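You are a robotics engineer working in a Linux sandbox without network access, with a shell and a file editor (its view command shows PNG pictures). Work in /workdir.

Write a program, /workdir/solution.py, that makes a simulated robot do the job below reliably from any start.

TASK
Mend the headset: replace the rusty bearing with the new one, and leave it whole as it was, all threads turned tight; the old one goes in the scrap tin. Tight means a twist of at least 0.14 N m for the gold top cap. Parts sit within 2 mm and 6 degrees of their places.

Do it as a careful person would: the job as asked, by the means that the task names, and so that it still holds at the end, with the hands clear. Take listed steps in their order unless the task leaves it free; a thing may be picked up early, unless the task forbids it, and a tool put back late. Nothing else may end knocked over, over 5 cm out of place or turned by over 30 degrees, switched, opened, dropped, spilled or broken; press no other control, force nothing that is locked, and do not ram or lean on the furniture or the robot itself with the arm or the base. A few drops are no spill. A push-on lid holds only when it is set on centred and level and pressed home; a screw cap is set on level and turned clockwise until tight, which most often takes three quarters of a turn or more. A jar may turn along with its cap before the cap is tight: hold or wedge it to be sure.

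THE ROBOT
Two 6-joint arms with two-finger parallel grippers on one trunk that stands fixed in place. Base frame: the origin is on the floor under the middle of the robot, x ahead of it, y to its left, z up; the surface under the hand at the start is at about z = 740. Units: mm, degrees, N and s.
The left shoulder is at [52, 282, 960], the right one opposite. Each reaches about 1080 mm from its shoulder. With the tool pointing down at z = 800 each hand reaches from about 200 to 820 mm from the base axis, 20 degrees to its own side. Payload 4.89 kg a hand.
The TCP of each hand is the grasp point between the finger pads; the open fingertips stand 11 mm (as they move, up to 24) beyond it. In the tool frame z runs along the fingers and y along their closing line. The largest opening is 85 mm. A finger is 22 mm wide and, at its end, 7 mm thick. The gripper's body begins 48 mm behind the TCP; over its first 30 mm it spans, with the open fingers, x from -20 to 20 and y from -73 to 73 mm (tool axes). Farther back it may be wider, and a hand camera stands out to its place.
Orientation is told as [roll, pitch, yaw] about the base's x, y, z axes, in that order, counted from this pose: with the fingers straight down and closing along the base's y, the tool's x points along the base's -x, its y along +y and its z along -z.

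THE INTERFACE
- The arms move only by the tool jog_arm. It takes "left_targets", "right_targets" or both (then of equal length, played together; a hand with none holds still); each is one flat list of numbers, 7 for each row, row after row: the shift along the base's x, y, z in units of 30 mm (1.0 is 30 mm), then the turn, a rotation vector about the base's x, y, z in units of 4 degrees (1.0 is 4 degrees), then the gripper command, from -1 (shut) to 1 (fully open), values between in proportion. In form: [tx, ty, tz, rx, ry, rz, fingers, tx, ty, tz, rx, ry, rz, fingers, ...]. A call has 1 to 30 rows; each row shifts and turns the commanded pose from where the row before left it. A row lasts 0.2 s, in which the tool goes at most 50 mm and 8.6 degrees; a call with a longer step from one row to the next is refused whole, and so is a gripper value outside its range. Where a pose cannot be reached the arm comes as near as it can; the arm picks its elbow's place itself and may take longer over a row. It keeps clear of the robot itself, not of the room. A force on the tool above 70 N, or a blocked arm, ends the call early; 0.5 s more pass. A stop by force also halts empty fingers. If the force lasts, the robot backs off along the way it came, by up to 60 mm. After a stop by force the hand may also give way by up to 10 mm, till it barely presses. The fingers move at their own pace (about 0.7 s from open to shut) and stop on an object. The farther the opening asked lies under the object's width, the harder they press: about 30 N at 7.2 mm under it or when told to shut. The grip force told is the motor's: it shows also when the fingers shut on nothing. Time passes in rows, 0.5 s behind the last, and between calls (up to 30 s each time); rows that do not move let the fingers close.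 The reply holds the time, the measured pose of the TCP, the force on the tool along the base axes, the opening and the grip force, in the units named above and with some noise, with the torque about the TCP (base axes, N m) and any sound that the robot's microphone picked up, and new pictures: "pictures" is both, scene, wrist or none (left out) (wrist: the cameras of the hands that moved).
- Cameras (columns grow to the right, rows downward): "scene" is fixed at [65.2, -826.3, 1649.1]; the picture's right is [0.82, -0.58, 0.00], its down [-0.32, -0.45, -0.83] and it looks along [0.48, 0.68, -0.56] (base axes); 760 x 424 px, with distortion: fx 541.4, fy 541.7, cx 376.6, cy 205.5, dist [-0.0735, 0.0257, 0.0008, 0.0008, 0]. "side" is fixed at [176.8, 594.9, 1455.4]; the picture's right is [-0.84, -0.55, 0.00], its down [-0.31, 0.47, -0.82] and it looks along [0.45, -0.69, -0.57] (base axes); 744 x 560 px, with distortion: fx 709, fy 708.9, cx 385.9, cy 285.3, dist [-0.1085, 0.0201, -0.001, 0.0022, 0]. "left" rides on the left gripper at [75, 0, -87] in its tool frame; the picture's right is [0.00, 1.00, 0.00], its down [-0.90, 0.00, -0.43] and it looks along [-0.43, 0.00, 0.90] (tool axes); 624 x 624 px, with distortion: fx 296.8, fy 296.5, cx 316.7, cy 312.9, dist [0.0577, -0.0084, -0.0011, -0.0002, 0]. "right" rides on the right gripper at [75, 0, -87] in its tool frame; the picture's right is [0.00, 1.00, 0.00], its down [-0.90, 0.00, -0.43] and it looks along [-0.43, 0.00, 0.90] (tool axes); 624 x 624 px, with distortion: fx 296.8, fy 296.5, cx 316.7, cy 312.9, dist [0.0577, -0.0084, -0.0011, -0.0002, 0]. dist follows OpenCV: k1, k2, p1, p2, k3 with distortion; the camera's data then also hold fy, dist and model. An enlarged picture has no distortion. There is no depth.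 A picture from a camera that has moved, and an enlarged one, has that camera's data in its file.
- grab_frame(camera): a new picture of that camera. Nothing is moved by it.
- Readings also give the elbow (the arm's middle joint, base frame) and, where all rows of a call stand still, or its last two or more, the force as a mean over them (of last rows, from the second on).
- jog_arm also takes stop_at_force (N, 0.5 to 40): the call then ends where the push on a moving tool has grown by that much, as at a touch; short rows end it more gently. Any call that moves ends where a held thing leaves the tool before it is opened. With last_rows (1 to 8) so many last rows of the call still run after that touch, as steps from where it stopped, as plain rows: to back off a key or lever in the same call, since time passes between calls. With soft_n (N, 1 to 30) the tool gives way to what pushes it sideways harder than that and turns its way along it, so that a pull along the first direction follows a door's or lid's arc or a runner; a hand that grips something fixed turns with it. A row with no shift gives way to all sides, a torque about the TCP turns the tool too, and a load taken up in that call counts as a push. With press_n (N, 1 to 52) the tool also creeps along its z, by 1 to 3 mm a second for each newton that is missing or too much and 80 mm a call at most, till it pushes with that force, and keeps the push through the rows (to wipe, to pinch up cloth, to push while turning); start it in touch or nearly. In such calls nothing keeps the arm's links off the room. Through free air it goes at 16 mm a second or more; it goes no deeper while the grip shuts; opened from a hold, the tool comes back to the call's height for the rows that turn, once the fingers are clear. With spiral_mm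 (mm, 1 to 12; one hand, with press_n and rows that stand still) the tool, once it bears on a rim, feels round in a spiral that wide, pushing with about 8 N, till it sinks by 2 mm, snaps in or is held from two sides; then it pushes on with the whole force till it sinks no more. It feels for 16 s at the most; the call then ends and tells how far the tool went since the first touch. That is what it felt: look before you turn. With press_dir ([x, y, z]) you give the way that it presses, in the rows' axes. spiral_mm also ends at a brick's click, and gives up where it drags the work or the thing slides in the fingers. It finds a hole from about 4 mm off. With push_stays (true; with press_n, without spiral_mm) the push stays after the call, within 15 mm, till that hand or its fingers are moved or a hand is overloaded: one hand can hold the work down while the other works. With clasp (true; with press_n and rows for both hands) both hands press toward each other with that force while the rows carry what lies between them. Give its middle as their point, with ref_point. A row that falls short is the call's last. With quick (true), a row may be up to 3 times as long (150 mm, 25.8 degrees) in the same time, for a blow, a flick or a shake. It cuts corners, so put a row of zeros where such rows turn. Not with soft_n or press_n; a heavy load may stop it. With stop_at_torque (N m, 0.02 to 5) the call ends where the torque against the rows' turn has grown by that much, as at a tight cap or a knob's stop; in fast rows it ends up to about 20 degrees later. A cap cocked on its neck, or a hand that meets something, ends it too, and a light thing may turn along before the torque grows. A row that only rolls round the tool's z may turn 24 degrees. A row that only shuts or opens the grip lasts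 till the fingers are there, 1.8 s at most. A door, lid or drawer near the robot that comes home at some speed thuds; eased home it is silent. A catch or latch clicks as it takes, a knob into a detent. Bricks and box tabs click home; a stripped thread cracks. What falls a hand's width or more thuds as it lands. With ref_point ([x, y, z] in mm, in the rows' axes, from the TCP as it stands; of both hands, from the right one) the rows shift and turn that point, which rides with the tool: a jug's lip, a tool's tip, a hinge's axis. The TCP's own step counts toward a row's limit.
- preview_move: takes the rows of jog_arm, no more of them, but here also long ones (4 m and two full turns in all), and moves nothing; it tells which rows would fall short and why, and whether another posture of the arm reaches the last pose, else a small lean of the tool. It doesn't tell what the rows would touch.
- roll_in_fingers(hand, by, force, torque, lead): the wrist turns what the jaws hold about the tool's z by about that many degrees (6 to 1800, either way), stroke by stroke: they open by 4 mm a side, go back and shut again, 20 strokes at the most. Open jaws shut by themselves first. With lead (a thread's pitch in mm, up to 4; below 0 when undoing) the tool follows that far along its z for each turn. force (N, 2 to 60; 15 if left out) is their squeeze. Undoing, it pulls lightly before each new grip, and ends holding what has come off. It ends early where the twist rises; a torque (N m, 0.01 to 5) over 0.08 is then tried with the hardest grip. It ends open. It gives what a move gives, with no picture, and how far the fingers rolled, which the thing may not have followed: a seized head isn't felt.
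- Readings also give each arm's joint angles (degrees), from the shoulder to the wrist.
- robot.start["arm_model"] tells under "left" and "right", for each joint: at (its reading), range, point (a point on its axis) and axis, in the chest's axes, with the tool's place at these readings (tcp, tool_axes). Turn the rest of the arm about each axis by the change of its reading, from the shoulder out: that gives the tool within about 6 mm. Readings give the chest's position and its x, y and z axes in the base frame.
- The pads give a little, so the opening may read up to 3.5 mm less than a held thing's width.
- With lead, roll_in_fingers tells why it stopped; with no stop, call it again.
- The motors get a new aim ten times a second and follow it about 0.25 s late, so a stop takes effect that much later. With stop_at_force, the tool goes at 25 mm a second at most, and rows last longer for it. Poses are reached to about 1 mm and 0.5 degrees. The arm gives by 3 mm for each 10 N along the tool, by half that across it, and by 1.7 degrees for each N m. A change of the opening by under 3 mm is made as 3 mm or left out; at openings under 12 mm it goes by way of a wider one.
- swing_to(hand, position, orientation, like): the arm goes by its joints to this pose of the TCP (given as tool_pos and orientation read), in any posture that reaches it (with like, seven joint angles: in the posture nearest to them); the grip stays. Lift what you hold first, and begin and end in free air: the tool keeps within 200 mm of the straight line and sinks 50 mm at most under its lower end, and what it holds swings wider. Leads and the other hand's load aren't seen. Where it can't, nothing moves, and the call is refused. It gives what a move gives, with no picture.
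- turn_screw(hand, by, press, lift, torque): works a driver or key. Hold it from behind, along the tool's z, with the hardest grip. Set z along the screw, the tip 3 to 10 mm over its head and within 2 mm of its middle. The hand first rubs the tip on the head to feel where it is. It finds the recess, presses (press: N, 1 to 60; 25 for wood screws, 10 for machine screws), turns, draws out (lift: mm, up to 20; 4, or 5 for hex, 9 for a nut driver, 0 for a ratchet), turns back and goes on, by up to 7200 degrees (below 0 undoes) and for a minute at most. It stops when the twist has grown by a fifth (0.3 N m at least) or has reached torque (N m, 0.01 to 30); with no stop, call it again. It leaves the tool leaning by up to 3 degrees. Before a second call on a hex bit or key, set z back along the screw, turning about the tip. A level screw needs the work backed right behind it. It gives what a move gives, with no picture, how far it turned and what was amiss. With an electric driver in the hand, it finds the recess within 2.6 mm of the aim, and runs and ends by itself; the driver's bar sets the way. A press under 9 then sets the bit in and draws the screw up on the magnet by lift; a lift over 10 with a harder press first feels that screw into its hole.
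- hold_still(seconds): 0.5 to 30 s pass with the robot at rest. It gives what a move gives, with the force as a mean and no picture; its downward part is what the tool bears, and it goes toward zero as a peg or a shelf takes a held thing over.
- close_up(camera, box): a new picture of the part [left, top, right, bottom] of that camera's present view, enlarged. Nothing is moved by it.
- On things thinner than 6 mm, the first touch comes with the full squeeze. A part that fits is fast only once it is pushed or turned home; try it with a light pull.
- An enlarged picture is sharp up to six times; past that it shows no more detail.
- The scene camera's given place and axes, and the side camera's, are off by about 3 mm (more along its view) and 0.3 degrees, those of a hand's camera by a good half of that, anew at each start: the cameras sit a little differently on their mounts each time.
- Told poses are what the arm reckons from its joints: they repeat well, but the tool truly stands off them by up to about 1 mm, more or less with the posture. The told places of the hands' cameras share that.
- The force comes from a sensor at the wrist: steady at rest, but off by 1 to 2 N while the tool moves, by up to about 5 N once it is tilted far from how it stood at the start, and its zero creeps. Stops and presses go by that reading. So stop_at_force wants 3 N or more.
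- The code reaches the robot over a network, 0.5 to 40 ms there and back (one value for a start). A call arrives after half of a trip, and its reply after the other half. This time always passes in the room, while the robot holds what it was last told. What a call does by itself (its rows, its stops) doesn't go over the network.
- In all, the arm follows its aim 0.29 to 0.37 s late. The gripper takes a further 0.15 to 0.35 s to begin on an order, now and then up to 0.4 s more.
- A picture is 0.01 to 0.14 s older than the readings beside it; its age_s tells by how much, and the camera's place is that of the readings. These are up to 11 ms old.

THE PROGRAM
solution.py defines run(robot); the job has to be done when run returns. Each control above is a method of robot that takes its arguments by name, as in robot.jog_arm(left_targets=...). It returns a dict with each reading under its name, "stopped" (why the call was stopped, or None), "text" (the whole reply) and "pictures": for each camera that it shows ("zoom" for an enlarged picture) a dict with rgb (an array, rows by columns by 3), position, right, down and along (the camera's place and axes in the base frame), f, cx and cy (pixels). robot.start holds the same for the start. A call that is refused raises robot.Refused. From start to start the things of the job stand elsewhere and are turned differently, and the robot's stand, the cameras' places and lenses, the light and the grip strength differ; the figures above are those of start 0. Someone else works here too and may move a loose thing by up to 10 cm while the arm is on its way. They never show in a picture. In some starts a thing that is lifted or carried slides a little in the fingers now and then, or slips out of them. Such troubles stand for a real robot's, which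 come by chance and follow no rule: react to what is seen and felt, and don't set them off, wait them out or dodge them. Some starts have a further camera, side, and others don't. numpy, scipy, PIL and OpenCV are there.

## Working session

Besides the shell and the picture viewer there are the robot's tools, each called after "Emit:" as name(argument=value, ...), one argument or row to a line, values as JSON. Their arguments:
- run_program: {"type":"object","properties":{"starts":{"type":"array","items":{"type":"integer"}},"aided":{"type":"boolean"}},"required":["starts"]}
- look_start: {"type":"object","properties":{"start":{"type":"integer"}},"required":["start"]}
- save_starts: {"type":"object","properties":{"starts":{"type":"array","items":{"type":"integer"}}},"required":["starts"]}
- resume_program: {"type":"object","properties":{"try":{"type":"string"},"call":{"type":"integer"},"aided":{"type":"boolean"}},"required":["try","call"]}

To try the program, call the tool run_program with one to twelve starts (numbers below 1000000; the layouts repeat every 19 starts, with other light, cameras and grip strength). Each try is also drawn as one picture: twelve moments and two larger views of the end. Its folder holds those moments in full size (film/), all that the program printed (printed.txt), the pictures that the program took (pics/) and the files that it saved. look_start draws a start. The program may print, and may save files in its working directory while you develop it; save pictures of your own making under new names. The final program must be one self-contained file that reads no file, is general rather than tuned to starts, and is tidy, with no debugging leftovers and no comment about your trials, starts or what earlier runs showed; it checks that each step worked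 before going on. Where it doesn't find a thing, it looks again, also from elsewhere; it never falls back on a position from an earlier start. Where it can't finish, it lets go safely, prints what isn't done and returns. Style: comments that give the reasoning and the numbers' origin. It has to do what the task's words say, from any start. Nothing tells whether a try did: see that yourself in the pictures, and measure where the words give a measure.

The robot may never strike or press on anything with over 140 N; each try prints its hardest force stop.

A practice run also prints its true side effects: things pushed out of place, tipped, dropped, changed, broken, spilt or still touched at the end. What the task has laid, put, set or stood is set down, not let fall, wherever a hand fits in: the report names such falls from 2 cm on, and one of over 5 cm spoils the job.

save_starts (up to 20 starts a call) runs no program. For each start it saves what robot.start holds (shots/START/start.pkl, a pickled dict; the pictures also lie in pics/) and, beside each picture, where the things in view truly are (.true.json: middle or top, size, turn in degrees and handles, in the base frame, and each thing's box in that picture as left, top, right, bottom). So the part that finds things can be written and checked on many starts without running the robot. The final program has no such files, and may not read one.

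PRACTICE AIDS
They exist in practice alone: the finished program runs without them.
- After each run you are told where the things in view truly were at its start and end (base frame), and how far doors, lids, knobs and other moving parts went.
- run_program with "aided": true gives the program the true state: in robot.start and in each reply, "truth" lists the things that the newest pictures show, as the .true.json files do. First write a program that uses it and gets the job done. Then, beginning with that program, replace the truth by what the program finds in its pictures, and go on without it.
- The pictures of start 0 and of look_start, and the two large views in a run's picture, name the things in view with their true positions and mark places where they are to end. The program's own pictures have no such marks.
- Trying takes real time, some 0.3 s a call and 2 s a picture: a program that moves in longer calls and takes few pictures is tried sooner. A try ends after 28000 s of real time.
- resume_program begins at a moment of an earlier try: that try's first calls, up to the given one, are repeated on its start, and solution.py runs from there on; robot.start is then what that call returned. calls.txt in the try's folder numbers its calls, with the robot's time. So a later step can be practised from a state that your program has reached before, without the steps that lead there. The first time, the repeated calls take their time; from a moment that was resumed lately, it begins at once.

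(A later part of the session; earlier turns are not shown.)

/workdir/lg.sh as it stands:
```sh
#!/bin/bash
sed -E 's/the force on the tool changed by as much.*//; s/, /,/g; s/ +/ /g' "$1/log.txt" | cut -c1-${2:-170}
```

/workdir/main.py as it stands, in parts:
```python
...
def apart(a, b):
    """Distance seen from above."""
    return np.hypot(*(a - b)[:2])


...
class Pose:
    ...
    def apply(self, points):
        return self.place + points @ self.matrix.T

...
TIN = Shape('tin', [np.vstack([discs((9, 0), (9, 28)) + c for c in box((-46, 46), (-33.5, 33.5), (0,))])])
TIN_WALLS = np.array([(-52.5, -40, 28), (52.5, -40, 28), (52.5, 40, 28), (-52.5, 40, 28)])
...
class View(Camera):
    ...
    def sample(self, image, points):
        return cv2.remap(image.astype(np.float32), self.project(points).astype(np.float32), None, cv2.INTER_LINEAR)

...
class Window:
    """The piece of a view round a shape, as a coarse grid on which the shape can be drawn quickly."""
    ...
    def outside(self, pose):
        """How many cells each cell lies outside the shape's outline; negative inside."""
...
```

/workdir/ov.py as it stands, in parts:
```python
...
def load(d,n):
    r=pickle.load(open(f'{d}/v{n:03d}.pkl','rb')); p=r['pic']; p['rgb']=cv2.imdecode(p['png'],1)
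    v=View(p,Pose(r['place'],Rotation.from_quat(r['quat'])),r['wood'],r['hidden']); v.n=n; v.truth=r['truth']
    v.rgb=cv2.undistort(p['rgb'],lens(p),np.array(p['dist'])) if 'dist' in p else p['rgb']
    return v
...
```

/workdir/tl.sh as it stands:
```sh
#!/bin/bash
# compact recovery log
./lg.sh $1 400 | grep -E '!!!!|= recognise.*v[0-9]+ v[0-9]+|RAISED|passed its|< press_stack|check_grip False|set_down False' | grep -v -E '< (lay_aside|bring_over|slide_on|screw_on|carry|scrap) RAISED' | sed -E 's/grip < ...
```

```bash
cd /workdir && sed -n 860,1320p main.py
```

```text
            arm.wind_to(wound + farther)
            arm.rest()
            cap, agreement = fit([arm.look_at(self.seated(CAP).place, 50)], CAP.shape, self.seated(CAP), 'xyz')
            if agreement > PLAIN:
                return Pose(cap.place, arm.pose.attitude)
        raise Failure('the cap does not look as it should')

    def feel_cap(self):
        """How far the cap's top stands over its proper height, felt with shut fingers."""
        arm = self.arm
        above = Pose(self.on_axis(self.stack_top + 14, 0).place, arm.aim.attitude)
        arm.move(arm.within_reach(above))
        arm.open_to(0)
        if not arm.feel_down(above.place[2] - 14, 8):
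            raise Failure('the cap is not where it was seen')
        excess = self.tip_height() + TOUCH_GIVE - self.stack_top
        arm.move(arm.within_reach(above))
        return excess

    # ---- taking and laying down

    def plan_grasp(self, part, pose):
        """The jaws close level and square to the part's axis; the hand leans with that axis as far as it can.

        A stem that is not upright is taken by its arm, with the hand swayed so that it can roll the stem over.
        """
        up, ways = pose.axis, [(0, part.hold, LEVEL)]
        if part is STEM:
            along = pose.matrix[:, 0]
            yaws, up = direction(along) + np.array([0, 180]), np.cross(along, np.cross(UP, along))
            if pose.tilt > 45:
                ways = [(0, STEM_ARM, turn(np.copysign(20, pose.matrix[2, 1]), along))]
            ways.append((25, STEM_ARM, LEVEL))
        elif np.hypot(*up[:2]) > 0.15:
            yaws = direction(up) + np.array([0, 180])
        else:
            yaws = self.facing + np.arange(0, 360, 15)
        options = []
        for (extra, hold, sway), yaw in product(ways, yaws):
            middle, axis = pose.apply(hold.middle), turn(-yaw).apply(up)
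            square = (direction((axis[2], axis[0])) + 135) % 360 - 135   # upside down counts as leaning far up
            missed = np.radians([yaw - tried for place, tried in self.misses if apart(place, middle) < 15])
            extra += abs(wrap(yaw - self.facing)) / 30 + 30 * np.sum(np.cos(missed) ** 4)
            # With the camera lower than at -30 degrees it could not check the part.
            for lean in {np.clip(square, -30, LEANS[1]), *range(-30, LEANS[1] + 1, 15)}:
                attitude, slope = sway * turn(yaw) * turn(lean, LEFT), abs(np.sin(np.radians(lean)))
                tips = middle - attitude.apply((hold.depth + 5 * slope) * UP)
                tips[2] = max(tips[2], self.bench + hold.gap + 11 * slope)   # a finger is 22 mm wide
                hand = Pose(tips + attitude.apply(fingertip(hold.width) * UP), attitude)
                options += [(extra + abs(square - lean) / 2 + (14 - slack) / 2, hand, hold.width + slack, hold)
                            for slack in (14, 7)]
        return self.choose(part, options, room=8)

    def pick_up(self, part):
        arm, pose = self.arm, self.locate(part)
        hand, opening, hold = self.plan_grasp(part, pose)
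        middle = pose.apply(hold.middle)
        arm.open_to(opening)
        self.travel(hand.shifted(HOVER * hand.axis))
        if arm.move(hand.shifted((hold.depth + 22) * hand.axis), step=6, stop_at_force=8) \
                or arm.move(hand, step=3, stop_at_force=5):   # a fingertip has met something
            arm.shift(1.5 * hand.axis)
        self.misses.append((middle, hand.yaw))
        if arm.pose.inv().apply(middle)[2] < -fingertip(hold.width) - 1:
            raise Slipped
        arm.grip(hold.width)
        self.misses.pop()
        self.grip = arm.pose.inv() * pose
        self.grip = self.grip.shifted(-self.grip.apply(hold.middle) * LEFT)   # the jaws centre it
        arm.shift(HOVER * UP, step=15)

    def take_off(self, part):
        """Draw the top part of the stack up off the steerer."""
        arm = self.arm
        if part is CAP:
            self.unscrew()
        else:
            askew = self.stem_error() if part is STEM else 0
            tips = part.seat + self.proud + part.bite
            arm.open_to(part.width + 12)
            self.travel(self.on_axis(max(self.stack_top, STEERER_TOP) + 10, part.width).turned(askew))
            arm.move(self.on_axis(self.stack_top + 10, part.width).turned(askew))
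            if arm.move(self.on_axis(max(tips, TUBE_TOP + 3), part.width).turned(askew), step=5, stop_at_force=8):
                raise Slipped
            if tips < TUBE_TOP:   # only 4 mm of a bearing stand out: feel for the tube's rim round it
                arm.open_to(part.width + 3.5)
                arm.feel_down(self.on_axis(TUBE_TOP, arm.opening).place[2], 5)
                arm.shift(0.5 * UP)
            arm.grip(part.width)
            height = self.seated(part).place[2] + self.proud - arm.pose.place[2]
            self.grip = Pose(height * UP, turn(self.heading - self.facing))
        self.unstack(part)
        rise = self.bench + max(self.stack_top, STEERER_TOP) + 8 - self.lowest(part, arm.pose)
        if arm.shift(rise * UP, step=5, stop_at_force=20):   # it has jammed, or the fingers hold the steerer
            raise Slipped

    def check_grip(self, part):
        """Measure how the part sits in the fingers, which leave it free along x and z and about y."""
        hand = self.arm.pose
        held = hand * self.grip
        view = self.arm.look_at(held.apply(part.shape.middle), part.shape.radius + 25)
        pose, agreement = fit([view], part.shown(held), held, 'xzbc' if part is STEM else 'xzb', hand.attitude)
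        slide = np.linalg.norm(pose.apply(part.shape.middle) - held.apply(part.shape.middle))
        seen = agreement > RECOGNISED and slide < 18   # a fit that has run farther than the pads are long is wrong
        if seen:
            self.grip = hand.inv() * pose
        return seen

    def plan_release(self, part, places, opening, room):
        """Of (cost, place), where and how the hand can best stand its part upright.

        If the hand cannot lean that far, it brings the part past its tipping point and lets it settle.
        """
        sway, level, _ = Rotation.align_vectors([UP], [self.grip.axis])[0].as_rotvec(degrees=True)
        sway = np.clip(sway, -SWAY, SWAY) * (abs(sway) > 30)
        level *= abs(level) > 4   # less than this is within the camera's error
        spin = direction(self.grip.matrix[:, 0]) - self.heading if part is STEM else -self.facing
        options = []
        for yaw in self.facing + np.arange(0, 360, 15):
            for lean in np.unique(np.clip(np.clip(level, *LEANS) + np.arange(-40, 41, 10), *LEANS)):
                hand = Pose((0, 0, 0), turn(yaw) * turn(sway, AHEAD) * turn(lean, LEFT))
                offset = np.r_[(hand * self.grip).place[:2], self.lowest(part, hand)]
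                cost = abs(lean - np.clip(level, *LEANS)) * (5 if abs(level) > 90 else 1) + abs(wrap(yaw + spin)) / 10
                options += [(cost + extra, hand.shifted(place - offset), opening) for extra, place in places]
        return self.choose(part, options, room)[0]

    def set_down(self, part, hand, opening, early=12):
        """Lower the part by touch and let go, unless it meets something that much above the expected height."""
        arm = self.arm
        self.travel(hand.shifted(HOVER * UP), part)
        if not arm.feel_down(hand.place[2], 35) or arm.pose.place[2] > hand.place[2] + early:
            arm.move(hand.shifted(HOVER * UP))
            return False
        pose = arm.pose * self.grip
        if pose.tilt > 10 or abs(arm.pose.place[2] - hand.place[2]) > 6:
            self.unsure.add(part)
        else:   # it comes to stand flat on what it has touched
            pose = Pose(pose.place, turn(pose.yaw)).at_height(self.lowest(part, hand) + part.half)
        self.loose[part] = pose
        arm.open_to(opening)
        arm.shift(HOVER * hand.axis, step=15)
        return True

    def lay_aside(self, part):
        """If the part comes to rest too early at one spot after another, it is the part that hangs low."""
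        opening, spots = self.arm.load + 10, self.spots
        for early in (12, 12, HOVER):
            places = [((apart(spot, self.foot) + (spot - self.foot)[0] / 2) / 20, spot) for spot in spots]
            hand = self.plan_release(part, places, opening, room=30)
            if self.set_down(part, hand, opening, early):
                return True
            spots = [spot for spot in spots if apart(spot, (hand * self.grip).place) > 50] or spots
        raise Failure(f'there is no room to lay the {part.name} down')

    def scrap(self, part):
        """Set the part on the tin's floor. The fingers open only a little there, or they would wedge in it."""
        opening = part.width + 5
        for _ in range(ATTEMPTS):
            aim = self.tin.place
            hand = self.plan_release(part, [(0, aim + TIN_FLOOR * UP)], opening, room=12)
            self.travel(self.arm.within_reach(hand.shifted(150 * UP)), part)
            if not self.see_tin(aim):
                self.find_tin(aim)
            if apart(self.tin.place, aim) < 4 and self.set_down(part, hand, opening):
                self.travel(self.arm.within_reach(hand.shifted(150 * UP)))
                if not self.see_tin(aim):
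                    self.find_tin(aim)
                return (np.abs(self.tin.inv().apply(self.loose[part].place)) < TIN_WALLS[2] - 10).all()
        raise Failure('the tin does not stay where it was seen')

    # ---- fitting

    def press_stack(self, expected):
        """Straddle the steerer with the fingertips, press down what is on it, and return the height of its top.

        A ring that is cocked is touched on its high side first, which levels it.
        """
        # As deep down as a bearing, the knuckles need more room to pass the steerer's top.
        arm, opening = self.arm, STEERER_WIDTH + (2.6 if expected > TUBE_TOP + 8 else 7.5)
        self.travel(self.on_axis(max(self.tip_height(), expected + 12), opening))
        arm.open_to(opening)
        for force in (8, 16, 24):
            arm.feel_down(self.on_axis(expected, opening).place[2], expected - self.stack_top + force / 2, force)
            height = self.tip_height() + TOUCH_GIVE
            if height < expected + 1.5:
                break
        arm.shift(6 * UP)
        return height

    def bring_over(self, part):
        """Hold the part just over the steerer; returns the hand's pose, or None if the part sits askew in it.

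        The grip is checked beside the steerer, whose grey top would otherwise blend with the part.
        """
        arm = self.arm

        def over(shift):
            attitude = turn(self.heading - self.grip.yaw if part is STEM else self.facing)
            top = self.foot + (max(self.stack_top, STEERER_TOP) + 5 + part.half) * UP
            return Pose(top + shift - attitude.apply(self.grip.place), attitude)

        def square():
            return (self.grip.tilt < 6 and abs(self.grip.place[0]) < (2 if part is CAP else 4)
                    and abs(wrap(over(0).yaw - arm.bearing(self.foot))) < 145)

        if square():
            side = turn(self.facing).apply(LEFT)
            self.travel(over(np.copysign(60, side @ (arm.shoulder - self.foot)) * side + 5 * UP), part)
            if self.check_grip(part) and square():
                arm.move(over(0))
                return over(0)
        self.lay_aside(part)
        return None

    def slide_on(self, part):
        """Slide a part down the steerer to its seat, and check that it is there."""
        arm, hand = self.arm, self.bring_over(part)
        if hand is None:
            return False
        # A bearing is let go when the fingertips reach the tube's rim.
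        home = max(self.seated(part).place[2] - self.grip.place[2], self.on_axis(TUBE_TOP, part.width).place[2])
        if arm.move(hand.shifted(-12 * UP), step=2, stop_at_force=6):
            arm.rest(3, press_n=10, spiral_mm=5)   # it bears on the steerer's rim: feel round for the bore
        for _ in range(3):
            if home + 2.5 < arm.pose.place[2] < hand.place[2] - 9:
                arm.feel_down(home, 16, force=20)   # arm and pads give by up to 13 mm under that push
        if arm.pose.place[2] > home + 4:
            arm.move(arm.aim.at_height(hand.place[2] + 3), step=12)
            self.lay_aside(part)
            return False
        arm.open_to(part.width + 10)
        top = self.press_stack(part.top)
        self.stack_up(part, top)
        return abs(top - part.top) < 1.8 and (part is not STEM or self.align_stem())

    def stem_error(self):
        """How far the stem is turned from its heading at the start."""
        stem = self.seated(STEM).shifted(self.proud * UP)
        self.arm.open_to(85)
        for side in (0, -35, 35):
            self.travel(self.on_axis(self.stack_top + 40, 85).turned(side))
            view = self.arm.look_at(stem.apply(STEM.shape.middle), 90)
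            pose, agreement = best(fit([view], STEM.shape, stem.turned(by), 'c') for by in range(-90, 91, 30))
            if agreement > RECOGNISED:
                return wrap(pose.yaw - self.heading)
        raise Slipped

    def align_stem(self):
        arm = self.arm
        for _ in range(3):
            error = self.stem_error()
            if abs(error) < 2.5:
                return True
            arm.open_to(STEM.width + 12)
            arm.move(self.on_axis(STEM.seat + STEM.bite, STEM.width).turned(error))
            arm.grip(STEM.width)
            arm.roll(-error, step=3)
            arm.open_to(STEM.width + 12)
        return False

    # ---- the cap's thread

    def regrip_cap(self, wound):
        """Take the cap anew with the wrist wound for a stroke; returns the torque that the free hand reads."""
        arm = self.arm
        arm.open_to(CAP.width + 10)
        arm.wind_to(wound)
        arm.shift(self.on_axis(CAP_TIPS, CAP.width).place - arm.aim.place, step=10)
        zero = arm.read('wrist_torque')[2]
        arm.grip(CAP.width)
        return zero

    def cap_is_caught(self):
        """Pull the cap 4 mm up; if the thread holds, the arm gives instead, with some 10 N."""
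        arm = self.arm
        before = arm.pose.place[2]
        arm.shift(4 * UP)
        caught = arm.pose.place[2] < before + 2 or arm.read('contact_force')[2] < -6
        arm.shift(-4 * UP)
        return caught

    def unscrew(self):
        arm = self.arm
        arm.open_to(CAP.width + 12)
        if apart(arm.pose.place, self.foot) > 5 or arm.pose.tilt > 1:
            self.travel(self.on_axis(self.stack_top + 10, CAP.width))
        for _ in range(9):
            self.regrip_cap(-STROKE / 2)
            arm.roll(30, PITCH, step=8)   # gently while it is tight
            arm.roll(STROKE - 30, PITCH)
            if not self.cap_is_caught():
                self.grip = Pose(-(CAP.bite + fingertip(CAP.width)) * UP)
                return
        raise Failure('the cap does not come off')

    def nip_up(self):
        """Turn on in small steps and read the twist at rest; returns whether it came to be tight."""
        arm = self.arm
        zero, readings = self.regrip_cap(max(arm.wound, -90)), 0
        for _ in range(12):
            arm.play([np.r_[0, 0, 0, 0, 0, -4], np.zeros(6), np.zeros(6)])
            readings += arm.read('wrist_torque')[2] - zero > TIGHT
            if readings == 2:   # one might be noise
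                return True
        return False

    def tighten(self):
        """Turn the held cap down till its twist is reached; returns whether it was."""
        arm = self.arm
        for stroke in range(10):
            # The twist builds up over the last 30 degrees, so these rows are short enough to stop in time.
            if arm.roll(-STROKE / 2 - arm.wound, PITCH, step=12, stop_at_torque=0.1) and self.nip_up():
                return True
            if stroke == 0 and not self.cap_is_caught():
                break
            self.regrip_cap(STROKE / 2)
        return False

    def screw_on(self, part):
        arm, hand = self.arm, self.bring_over(part)
        if hand is None:
            return False
        arm.wind_to(STROKE / 2)
        # The thread begins 1 mm under the steerer's top.
        start = self.bench + STEERER_TOP - 1 + part.half - self.grip.place[2]
        arm.shift((self.foot - (arm.aim * self.grip).place) * (1, 1, 0))
        arm.feel_down(start, 5)
        arm.shift(-0.7 * UP)   # a light push, for the thread to catch
        self.stack.append(part)
        tight = self.tighten()
        arm.open_to(part.width + 10)
        return tight and abs(self.feel_cap()) < 1.8

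    def check_stem(self):
        """Should the cap have dragged the stem round, slacken it, set the stem right and tighten again."""
        arm = self.arm
        for _ in range(3):
            if abs(self.stem_error()) < 4:
                return
            self.regrip_cap(0)
            arm.roll(120, PITCH, step=8)
            arm.open_to(CAP.width + 10)
            self.align_stem()
            self.regrip_cap(STROKE / 2)
            if not self.tighten():
                raise Failure('the cap does not come tight')
        raise Failure('the stem does not stay on its heading')

    # ---- the whole

    def recover(self, part):
        """After a slip the part is either back on the steerer or lies about under the hand."""
        arm = self.arm
        place = arm.pose.place
        self.loose.pop(part, None)
        self.unstack(part)
        arm.open_to(max(arm.opening, part.width + 7))
        arm.move(arm.within_reach(arm.aim.shifted(15 * arm.aim.axis)))
        arm.rest(5)   # till it has stopped rolling
        if place[2] > self.bench + TUBE_TOP:
            # Begin high, since it may be perched on the steerer's top.
            self.travel(self.on_axis(max(self.stack_top, STEERER_TOP) + 2 * part.half + 15, 0))
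            top = self.press_stack(part.top + THREAD * (part is CAP))
            if top > self.stack_top + 2:
                self.stack_up(part, top)
                return
        self.loose[part] = Pose(place)
        self.unsure.add(part)

    def carry(self, part, deliver):
        """Take a part from wherever it is and deliver it, afresh after any slip or failed check."""
        for _ in range(ATTEMPTS):
            try:
                (self.take_off if part in self.stack else self.pick_up)(part)
                self.check_grip(part)
                if deliver(part):
                    return
            except Slipped:
                self.recover(part)
        raise Failure(f'the {part.name} did not get there in {ATTEMPTS} attempts')

    def steps(self):
        return {'find the headset': self.find_headset,
                'find the tin and the new bearing': self.survey,
                'measure the headset': self.gauge_headset,
                **{f'take off the {part.name}': partial(self.carry, part, self.lay_aside)
                   for part in (CAP, STEM, SLEEVE, COVER)},
                SCRAPPING: partial(self.carry, RUSTY, self.scrap),
                **{f'fit the {part.name}': partial(self.carry, part, self.slide_on)
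                   for part in (NEW, COVER, SLEEVE, STEM)},
                'screw the cap tight': partial(self.carry, CAP, self.screw_on),
                "check the stem's heading": self.check_stem}

    def withdraw(self):
        """Lower what is still held till it rests on something, let go, and take the hand clear."""
        arm = self.arm
        if arm is None:
            return
        try:
            if arm.load:
                arm.feel_down(self.bench + 40, 25)
        except Slipped:
            pass
        arm.open_to(min(arm.opening + 8, 85))
        arm.move(arm.within_reach(arm.aim.at_height(self.bench + 240)), step=20)
        arm.move(arm.within_reach(Pose(self.foot + (-150, 0, 330))))


def run(robot):
    job = Job(robot)
    undone = list(job.steps())
    for name, step in job.steps().items():
        try:
            step()
            undone.remove(name)
        except (Failure, Slipped, robot.Refused) as trouble:
            print(f'Could not {name}: {str(trouble) or "a part slipped"}.')
            # With the old bearing off and out of the hand, the headset can still be built up again.
            if name != SCRAPPING or job.stack or job.arm.load:
                break
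    job.withdraw()
    print(f'Not done: {"; ".join(undone)}.' if undone else 'The headset is mended and the rusty bearing is in the tin.')
```

```bash
cd /workdir && cp main.py main_v7.py && cat mk.sh footer.py stress2.py t13.py rr.py ev.sh; ls runs | tail -30
```

```text
#!/bin/bash
cat /workdir/main.py /workdir/footer.py "$@" > /workdir/solution.py


# ======== DEV FOOTER ========
import pickle as _pk, traceback as _tb, time as _time
np.set_printoptions(suppress=True, precision=1, linewidth=200)
_S = dict(n=0, depth=0, t=0, truth=[], calls=0, fits=[])
_LOG = open('log.txt', 'w')
def _log(*a): print(f"{_S['t']:6.1f} c{_S['calls']:<4}" + ' ' * _S['depth'], *a, file=_LOG, flush=True)
def _fmt(x):
    if isinstance(x, Pose): return f'<{x.place} yaw{x.yaw:.1f} tilt{x.tilt:.1f}>'
    if isinstance(x, Part): return x.name
    if isinstance(x, Hold): return f'w{x.width}'
    if isinstance(x, Shape): return x.colour
    if isinstance(x, (tuple, list)): return '(' + ' '.join(_fmt(y) for y in x[:4]) + ')'
    if isinstance(x, (float, np.floating)): return f'{x:.2f}'
    if callable(x): return x.__name__
    if isinstance(x, View): return f'view{x.n}'
    return str(x)
_TN = {'gold top cap': 'gold top cap', 'stem': 'black stem', 'red sleeve': 'red steerer', 'bearing cover': 'bearing cover', 'rusty bearing': 'rusty', 'new bearing': 'new bearing'}
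def _truth(part):
    for t in _S['truth']:
        if _TN[part.name] in t['name'] and 'centre' in t and t['centre'][2] != 774:
            c = np.array(t['centre'], float)
            if part is STEM: return f"TRUE mid {c} yaw{t['yaw'] + 90} tilt{t['tilt']}"
            return f"TRUE {c} yaw{t['yaw'] + 90} tilt{t['tilt']}"
    return ''
class _Robot:
    def __init__(s, r):
        s.r = r; s.start = dict(r.start); s.Refused = r.Refused
        if not {'left', 'right'} <= set(s.start.get('pictures') or {}):
            s.start['pictures'] = {c: r.grab_frame(camera=c)['pictures'][c] for c in ('left', 'right')}
    def __getattr__(s, name):
        f = getattr(s.r, name)
        def g(**kw):
            rep = f(**kw); _S['calls'] += 1; _S['t'] = rep.get('time_s', _S['t'])
            if rep.get('pictures') and 'truth' in rep: _S['truth'] = rep['truth']
            if name == 'jog_arm':
                h = 'left' if 'left_targets' in kw else 'right'
                snd = [l for l in rep['text'].split('\n') if 'sound' in l or 'heard' in l or 'short' in l]
                opts = {k: v for k, v in kw.items() if 'targets' not in k}
                _log('  .', h[0], len(kw[h + '_targets']) // 7, opts or '', rep[h + '_tool_pos'], rep[h + '_orientation'], 'F', rep[h + '_contact_force'], 'Tz', rep[h + '_wrist_torque'][2], 'w', rep[h + '_gripper_width'], 'j6', rep[h + '_joint angles'][-1], ('STOP ' + rep['stopped'][:160]) if rep['stopped'] else '', *[x[:200] for x in snd])
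            return rep
        return g
_vi = View.__init__
def _view_init(self, picture, pose, wood, hidden):
    _vi(self, picture, pose, wood, hidden); _S['n'] += 1; self.n = _S['n']
    pic = {k: v for k, v in picture.items() if k != 'rgb'}; pic['png'] = cv2.imencode('.png', picture['rgb'])[1]
    _pk.dump(dict(pic=pic, place=pose.place, quat=pose.attitude.as_quat(), wood=wood, hidden=hidden, truth=_S['truth']), open(f'v{self.n:03d}.pkl', 'wb'))
View.__init__ = _view_init
_fit = fit
def fit(views, shape, pose, free, frame=LEVEL):
    r = _fit(views, shape, pose, free, frame)
    with open('fits.txt', 'a') as f:
        for view in views: print(view.n, shape.colour, free, *np.round(r[0].place, 2), *np.round(r[0].attitude.as_quat(), 4), round(r[1], 3), file=f)
    _S['last'] = r
    return r
_rec = recognise
def recognise(part, views, place, bench, raised):
    r = _rec(part, views, place, bench, raised)
    _log('= recognise', part.name, _fmt(r), *[f'v{v.n}' for v in views], _truth(part))
    with open('rec.txt', 'a') as f: print(repr((part.name, [v.n for v in views], place.tolist(), float(bench), raised, _truth(part))), file=f)
    return r
def _wrap(name):
    f = getattr(Job, name)
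    def g(self, *a, **k):
        _log('>', name, *[_fmt(x) for x in a if not isinstance(x, list)]); _S['depth'] += 1
        try: r = f(self, *a, **k)
        except Exception as e:
            _S['depth'] -= 1; _log('<', name, 'RAISED', repr(e)); raise
        _S['depth'] -= 1; extra = ''
        if name == 'check_grip': extra = f"v{_S['n']} a{_S['last'][1]:.2f} grip {_fmt(self.grip)} abs {_fmt(self.arm.pose * self.grip)} {_truth(a[0])}"
        if name == 'locate': extra = f"v{_S['n']} a{_S['last'][1]:.2f} {_truth(a[0])}"
        if name == 'see_tin': extra = f"v{_S['n']} a{_S['last'][1]:.2f} {_fmt(self.tin)} " + str([(t.get('top') or t['centre'], t['yaw']) for t in _S['truth'] if 'scrap' in t['name']])
        if name in ('find_headset', 'gauge_headset', 'survey'): extra = f'foot {self.foot} heading {self.heading:.1f} ' + (self.arm.side if self.arm else '')
        if name == 'see_spots': extra = f'{len(self.spots)} ' + ' '.join(str((s - self.foot)[:2].round().astype(int)) for s in self.spots)
        if name in ('stem_error', 'tell_stem_side'): extra = f"v{_S['n']} " + _truth(STEM)
        _log('<', name, _fmt(r) if r is not None else '', extra)
        return r
    g.__name__ = name
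    setattr(Job, name, g)
for _n in 'find_headset survey see_spots see_heading sight_cap see_tin find_tin find locate gauge_headset feel_cap plan_grasp pick_up take_off check_grip plan_release set_down lay_aside scrap press_stack bring_over slide_on stem_error align_stem cap_is_caught unscrew tighten screw_on check_stem recover carry withdraw'.split():
    if hasattr(Job, _n): _wrap(_n)
_run = run
def run(robot):
    try: _run(_Robot(robot))
    except Exception:
        _log(_tb.format_exc()); print(_tb.format_exc()[-900:])
    print('t', _S['t'], 'calls', _S['calls'], 'views', _S['n'], 'cpu', round(_time.process_time()))

# ---- stress: let a carried part go at a random moment when it is low over the bench or over the steerer
import random as _rnd
_D = dict(left=0, rng=None)
_ga = _Robot.__getattr__
def _getattr(s, name):
    g = _ga(s, name)
    if name != 'jog_arm': return g
    def h(**kw):
        job = _D.get('job'); key = [k for k in kw if 'targets' in k][0]
        rows = np.reshape(kw[key], (-1, 7)).copy()
        if _D['left'] and job and job.arm.load and not (CAP in job.stack) and np.abs(rows[:, :6]).max() > 0.05 and 'press_n' not in kw:
            path = job.arm.pose.place + np.cumsum(rows[:, :3], 0) * 30
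            ok = [k for k in range(len(rows)) if (job.bench + 45 < path[k][2] < job.bench + HIGH) or (apart(path[k], job.foot) < 30 and path[k][2] > job.bench + 185)]
            if ok and _D['rng'].random() < PDROP:
                k = _D['rng'].choice(ok); _D['left'] -= 1
                g(**{**kw, key: rows[:k + 1].ravel().tolist()})
                g(**{key: [0] * 6 + [(job.arm.load + _D['rng'].uniform(5, 12)) / 42.5 - 1]})
                g(**{key: ([0] * 6 + [(job.arm.load + 10) / 42.5 - 1]) * 2})
                rep = dict(g(**{key: [0] * 6 + [-1]}))
                rep['stopped'] = 'the held thing left the tool'
                _log('!!!! DROPPED near', path[k] - job.foot)
                return rep
        return g(**kw)
    return h
_Robot.__getattr__ = _getattr
_carry = Job.carry
def _c(self, part, deliver):
    if _D['rng'] is None: _D['rng'] = _rnd.Random(int(self.foot.sum() * 1000))
    _D['job'] = self; _D['left'] = 1
    return _carry(self, part, deliver)
Job.carry = _c
PDROP = 0.33; HIGH = 150
import sys,time
from ov import *
np.set_printoptions(suppress=True,precision=1,linewidth=200)
PN={p.name:p for p in PT.values()}
d=sys.argv[1]; a0,a1=int(sys.argv[2]),int(sys.argv[3])
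for l in open(d+'/rec.txt'):
    name,ns,place,bench,raised,truth=eval(l)
    if not a0<=ns[0]<=a1: continue
    t=time.time(); po,a=recognise(PN[name],[load(d,n) for n in ns],np.array(place),bench,raised)
    print(ns,name[-8:],np.array(place),raised,po.place,f't{po.tilt:.0f} a{a:.2f}',truth[5:],f'{time.time()-t:.1f}s')
if len(sys.argv)>4:
    for pair in sys.argv[4:]:
        ns=list(map(int,pair.split(',')))
        po,a=recognise(NEW,[load(d,n) for n in ns],np.array([617,223,760.]),bench,35); print(ns,po.place,po.tilt,po.axis*10,a)
# offline replay of two-view recognitions
import sys,re,time
from ov import *
np.set_printoptions(suppress=True,precision=1,linewidth=200)
PN={p.name:p for p in PT.values()}
which=sys.argv[1].split(',')
for d in sys.argv[2:]:
    seen=set()
    for l in open(d+'/rec.txt'):
        r=eval(l); name,ns,place,bench=r[:4]; raised=r[4] if len(r)==6 else 0; truth=r[-1]
        if len(ns)<2 or not any(w in name for w in which) or (truth,ns[0]>60) in seen: continue
        seen.add((truth,ns[0]>60)); t=time.time()
        po,a=recognise(PN[name],[load(d,n) for n in ns],np.array(place),bench,raised)
        m=po.apply(PN[name].shape.middle*(name=='stem'))
        print(d[-7:],ns,name[-6:],m,f'hd{direction(po.matrix[:,0]):.0f} t{po.tilt:.0f} y{po.matrix[2,1]:.0f} a{a:.2f}',truth[5:],f'{time.time()-t:.0f}s')
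#!/bin/bash
for d in "$@"; do echo "== $d $(grep -B3 '< tighten' $d/log.txt | grep -o 'Tz [-0-9.]*' | tr '\n' ' ')"; ./lg.sh $d 400 | grep -E '= recognise.*v[0-9]+ v[0-9]+|RAISED|passed its|check_grip False|set_down False|bring_over *$|slide_on False|screw_on False|scrap False|sound|heard|short' | grep -v -E '< (lay_aside|bring_over|slide_on|screw_on|carry|scrap) RAISED' | sed -E 's/grip <\[([^]]*)\]/g[\1]/; s/abs <[^>]*> //; s/gold top cap/cap/; s/red sleeve/slv/; s/bearing cover/cov/; s/rusty bearing/rus/; s/new bearing/new/; s/< //; s/= recognise/R/; s/ c[0-9]+ / /; s/ +/ /g; s/ v[0-9]+ v[0-9]+//' | cut -c1-140; done
026_start100
026_start101
026_start102
026_start103
026_start104
026_start105
027_start106
027_start107
027_start108
027_start109
027_start110
027_start111
028_start108
028_start110
028_start111
028_start112
028_start113
028_start114
028_start115
028_start116
029_start117
029_start118
029_start119
029_start120
029_start121
029_start122
029_start123
029_start124
029_start125
029_start126
```

```bash
cd /workdir && cat ov.py && python3 t13.py runs/029_start124 10 40 && python3 ov.py runs/029_start124 4 300 16 17 35 36
```

```text
# ov.py rundir cols size n1 n2 ... : overlays of the best/last fit of each view
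import sys,pickle,os,glob
from main import *
import main
SH={s.colour:s for s in [p.shape for p in (CAP,STEM,SLEEVE,COVER,RUSTY,NEW)]+[TIN]}
PT={p.shape.colour:p for p in (CAP,STEM,SLEEVE,COVER,RUSTY,NEW)}
def load(d,n):
    r=pickle.load(open(f'{d}/v{n:03d}.pkl','rb')); p=r['pic']; p['rgb']=cv2.imdecode(p['png'],1)
    v=View(p,Pose(r['place'],Rotation.from_quat(r['quat'])),r['wood'],r['hidden']); v.n=n; v.truth=r['truth']
    v.rgb=cv2.undistort(p['rgb'],lens(p),np.array(p['dist'])) if 'dist' in p else p['rgb']
    return v
def draw(v,shape=None,pose=None,size=400,text=''):
    im=v.rgb.copy(); im[v.clear==0]=im[v.clear==0]//2+np.uint8([0,0,70])
    if shape:
        e=cv2.morphologyEx(v.mask(shape.colour),cv2.MORPH_GRADIENT,np.ones((2,2),np.uint8))>0; im[e]=(255,0,255)
        if pose:
          for b in list(shape.bodies)+list(shape.bore):
            cv2.polylines(im,[cv2.convexHull((v.project(pose.apply(b))*16).astype(np.int32))],True,(0,255,0),1,cv2.LINE_AA,4)
    im=cv2.resize(im,(size,size),interpolation=cv2.INTER_AREA)[...,::-1].copy(); cv2.putText(im,text,(3,14),0,0.5,(0,255,255),1); return im
def sheet(ims,cols,out='v/a.png'):
    while len(ims)%cols: ims.append(ims[0]*0)
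    cv2.imwrite(out,np.vstack([np.hstack(ims[i:i+cols]) for i in range(0,len(ims),cols)]))
if __name__=='__main__':
    d,cols,size=sys.argv[1],int(sys.argv[2]),int(sys.argv[3]); F=[l.split() for l in open(d+'/fits.txt')]
    ns=[]
    for a in sys.argv[4:]: ns+=list(range(int(a.split('-')[0]),int(a.split('-')[-1])+1))
    ims=[]
    for n in ns or range(1,len(glob.glob(d+'/v*.pkl'))+1):
        if not os.path.exists(f'{d}/v{n:03d}.pkl'): continue
        v=load(d,n); f=[x for x in F if int(x[0])==n]
        if f:
            x=max(f,key=lambda x:float(x[-1])); q=np.array(x[3:],float); po=Pose(q[:3],Rotation.from_quat(q[3:7])); ims.append(draw(v,PT[x[1]].shown(po) if x[1] in PT else SH[x[1]],po,size,f'{n} {x[1]} {x[-1]} t{po.tilt:.0f}'))
        else: ims.append(draw(v,size=size,text=str(n)))
    sheet(ims,cols)
[15]  top cap [504.9 125.4 759.8] 35 [507.3 124.1 746.7] t0 a1.00 [506. 124. 754.] yaw-43.0 tilt162 1.7s
[16, 17]  top cap [507.3 124.1 751. ] 35 [501.1 121.9 764.2] t65 a0.78 [506. 124. 754.] yaw-43.0 tilt162 3.4s
[19]  top cap [502.3 106.8 759.8] 35 [524.5 170.9 750.1] t0 a0.00 [506. 124. 754.] yaw-43.0 tilt162 1.0s
[21]  top cap [504.7 117.2 759.8] 35 [505.7 122.3 749.7] t29 a0.99 [506. 124. 754.] yaw-43.0 tilt162 1.5s
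[22, 23]  top cap [506.9 123.9 753.4] 35 [500.5 121.9 764.9] t64 a0.77 [506. 124. 754.] yaw-43.0 tilt162 3.8s
[26]  top cap [508.1 122.7 759.8] 35 [506.2 124.8 750.1] t180 a1.09 [506. 124. 754.] yaw-43.0 tilt162 2.2s
[27, 28]  top cap [506.2 124.8 745.9] 35 [500.4 121.8 764.3] t65 a0.77 [506. 124. 754.] yaw-43.0 tilt162 3.8s
[30]  top cap [505.3 125.4 759.8] 35 [506.1 123.8 757.3] t174 a1.02 [506. 124. 754.] yaw-43.0 tilt162 1.4s
[31]  top cap [591.  415.8 759.8] 35 [600.5 438.3 749.7] t29 a0.89 [506. 124. 754.] yaw-43.0 tilt162 1.2s
[32]  top cap [874.6 179.  759.8] 35 [1032.8  215.9  749.7] t29 a-0.00 [506. 124. 754.] yaw-43.0 tilt162 1.1s
[33, 34]  top cap [506.5 124.  753.1] 35 [498.9 122.3 766.5] t65 a0.75 [506. 124. 754.] yaw-43.0 tilt162 3.6s
[35, 36]  top cap [598.9 437.  753.4] 35 [594.7 430.5 760.8] t29 a0.88 [506. 124. 754.] yaw-43.0 tilt162 3.6s
[39]  top cap [588.9 412.6 759.8] 35 [620.7 454.8 741.6] t0 a0.17 [506. 124. 754.] yaw-43.0 tilt162 1.7s
```

View /workdir/v/a.png

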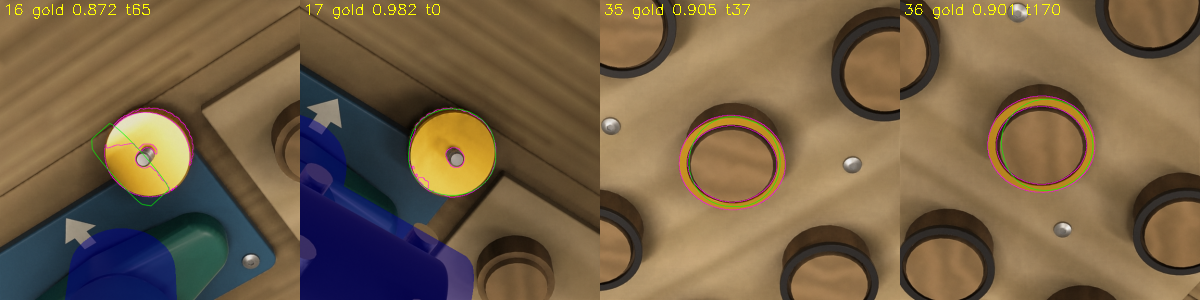

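```bash
cd /workdir && cat runs/02[3-9]_*/log.txt | grep '< see_tin' | awk '{for(i=1;i<=NF;i++) if($i ~ /^a[01]\./) print $(i-2), $i}' | sort | uniq -c | sort -k3 | tail -30; grep -l 'see_tin False' runs/02[3-9]_*/log.txt | wc -l; grep '< see_tin' runs/029_start118/log.txt | cut -c1-200
```

```text
      2 False a0.59
      1 False a0.61
      1 False a0.71
      1 True a0.82
      1 True a0.83
      1 False a0.85
      5 True a0.85
      7 True a0.86
      5 True a0.87
      1 True a0.88
      1 True a0.93
      1 True a0.94
      3 True a0.95
     14 True a0.96
     40 True a0.97
     52 True a0.98
     38 True a0.99
      1 True a1.00
5
  11.8 c13     < see_tin True v9 a0.97 <[924.8 -87.2 740. ] yaw99.9 tilt0.0> [([927.0, -88.0, 744.0], -80.0), ([927.0, -88.0, 754.0], -80.0)]
 307.2 c202    < see_tin True v29 a0.98 <[927.6 -88.1 739.2] yaw99.9 tilt0.0> [([927.0, -88.0, 744.0], -80.0), ([927.0, -88.0, 754.0], -80.0)]
 501.1 c323    < see_tin False v65 a0.85 <[927.6 -88.1 739.2] yaw99.9 tilt0.0> [([928.0, -89.0, 744.0], -80.0), ([928.0, -89.0, 754.0], -80.0)]
 507.6 c326     < see_tin True v67 a0.93 <[ 983.9 -304.8  739.2] yaw133.5 tilt0.0> [([928.0, -89.0, 744.0], -80.0), ([928.0, -89.0, 754.0], -80.0)]
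```

```bash
cd /workdir && python3 ov.py runs/029_start118 4 300 29 65 66 67; ./tl.sh runs/029_start118 480 530 | head -30
```

```text
 507.6 plan_release RAISED Failure('the hand cannot get at the rus')
```

View /workdir/v/a.png

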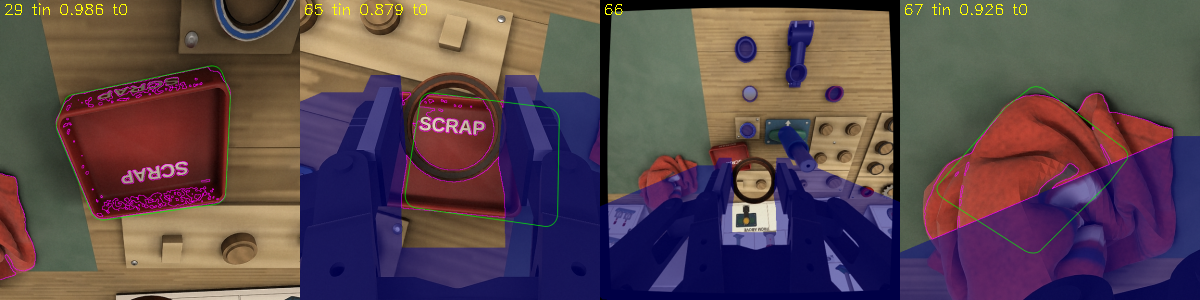

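```bash
cd /workdir && cat > t20.py <<'E'
import sys,re
from ov import *
from multiprocessing import Pool
def one(d):
    out=[]
    F=[l.split() for l in open(d+'/fits.txt')]
    ns=sorted({int(x[0]) for x in F if x[1]=='tin'})
    for n in ns:
        x=max([x for x in F if int(x[0])==n and x[1]=='tin'],key=lambda x:float(x[-1])); q=np.array(x[3:],float); po=Pose(q[:3],Rotation.from_quat(q[3:7]))
        v=load(d,n); tr=[t for t in v.truth if 'scrap' in t['name']]
        ok=bool(tr) and apart(np.array(tr[0].get('top') or tr[0]['centre'],float),po.place)<12
        w=Window(v,TIN,po); o=w.outside(po)<0
        out.append((ok,float(x[-1]),round((o&w.clear).sum()/o.sum(),2),round(float(v.sample(v.clear,po.apply(TIN_WALLS)[None]).mean()),2),d[5:],n))
    return out
with Pool(8) as p: R=sum(p.map(one,sys.argv[1:]),[])
R.sort()
for r in R:
    if not r[0] or r[1]<0.965 or r[2]<0.85: print(*r)
print(len(R))
E
python3 t20.py runs/02[3-9]_* | tail -90; nproc
```

```text
False 0.879 0.59 0.5 029_start118 65
False 0.926 0.7 0.5 029_start118 67
True 0.669 1.0 1.0 027_start110 5
True 0.67 1.0 1.0 028_start110 5
True 0.699 1.0 1.0 025_start91 5
True 0.727 1.0 1.0 024_start72 5
True 0.95 1.0 1.0 027_start110 38
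True 0.95 1.0 1.0 029_start120 5
True 0.951 1.0 1.0 027_start109 31
True 0.955 1.0 1.0 023_start65 11
True 0.955 1.0 1.0 024_start67 5
True 0.956 1.0 1.0 027_start109 5
True 0.958 1.0 1.0 027_start107 5
True 0.961 1.0 0.75 025_start76 113
True 0.961 1.0 1.0 024_start71 5
True 0.962 1.0 1.0 026_start101 5
True 0.962 1.0 1.0 026_start105 5
True 0.962 1.0 1.0 028_start116 5
True 0.963 1.0 1.0 023_start62 19
True 0.964 1.0 1.0 025_start77 33
True 0.964 1.0 1.0 026_start102 18
True 0.964 1.0 1.0 029_start121 26
True 0.964 1.0 1.0 029_start122 5
175
2
```

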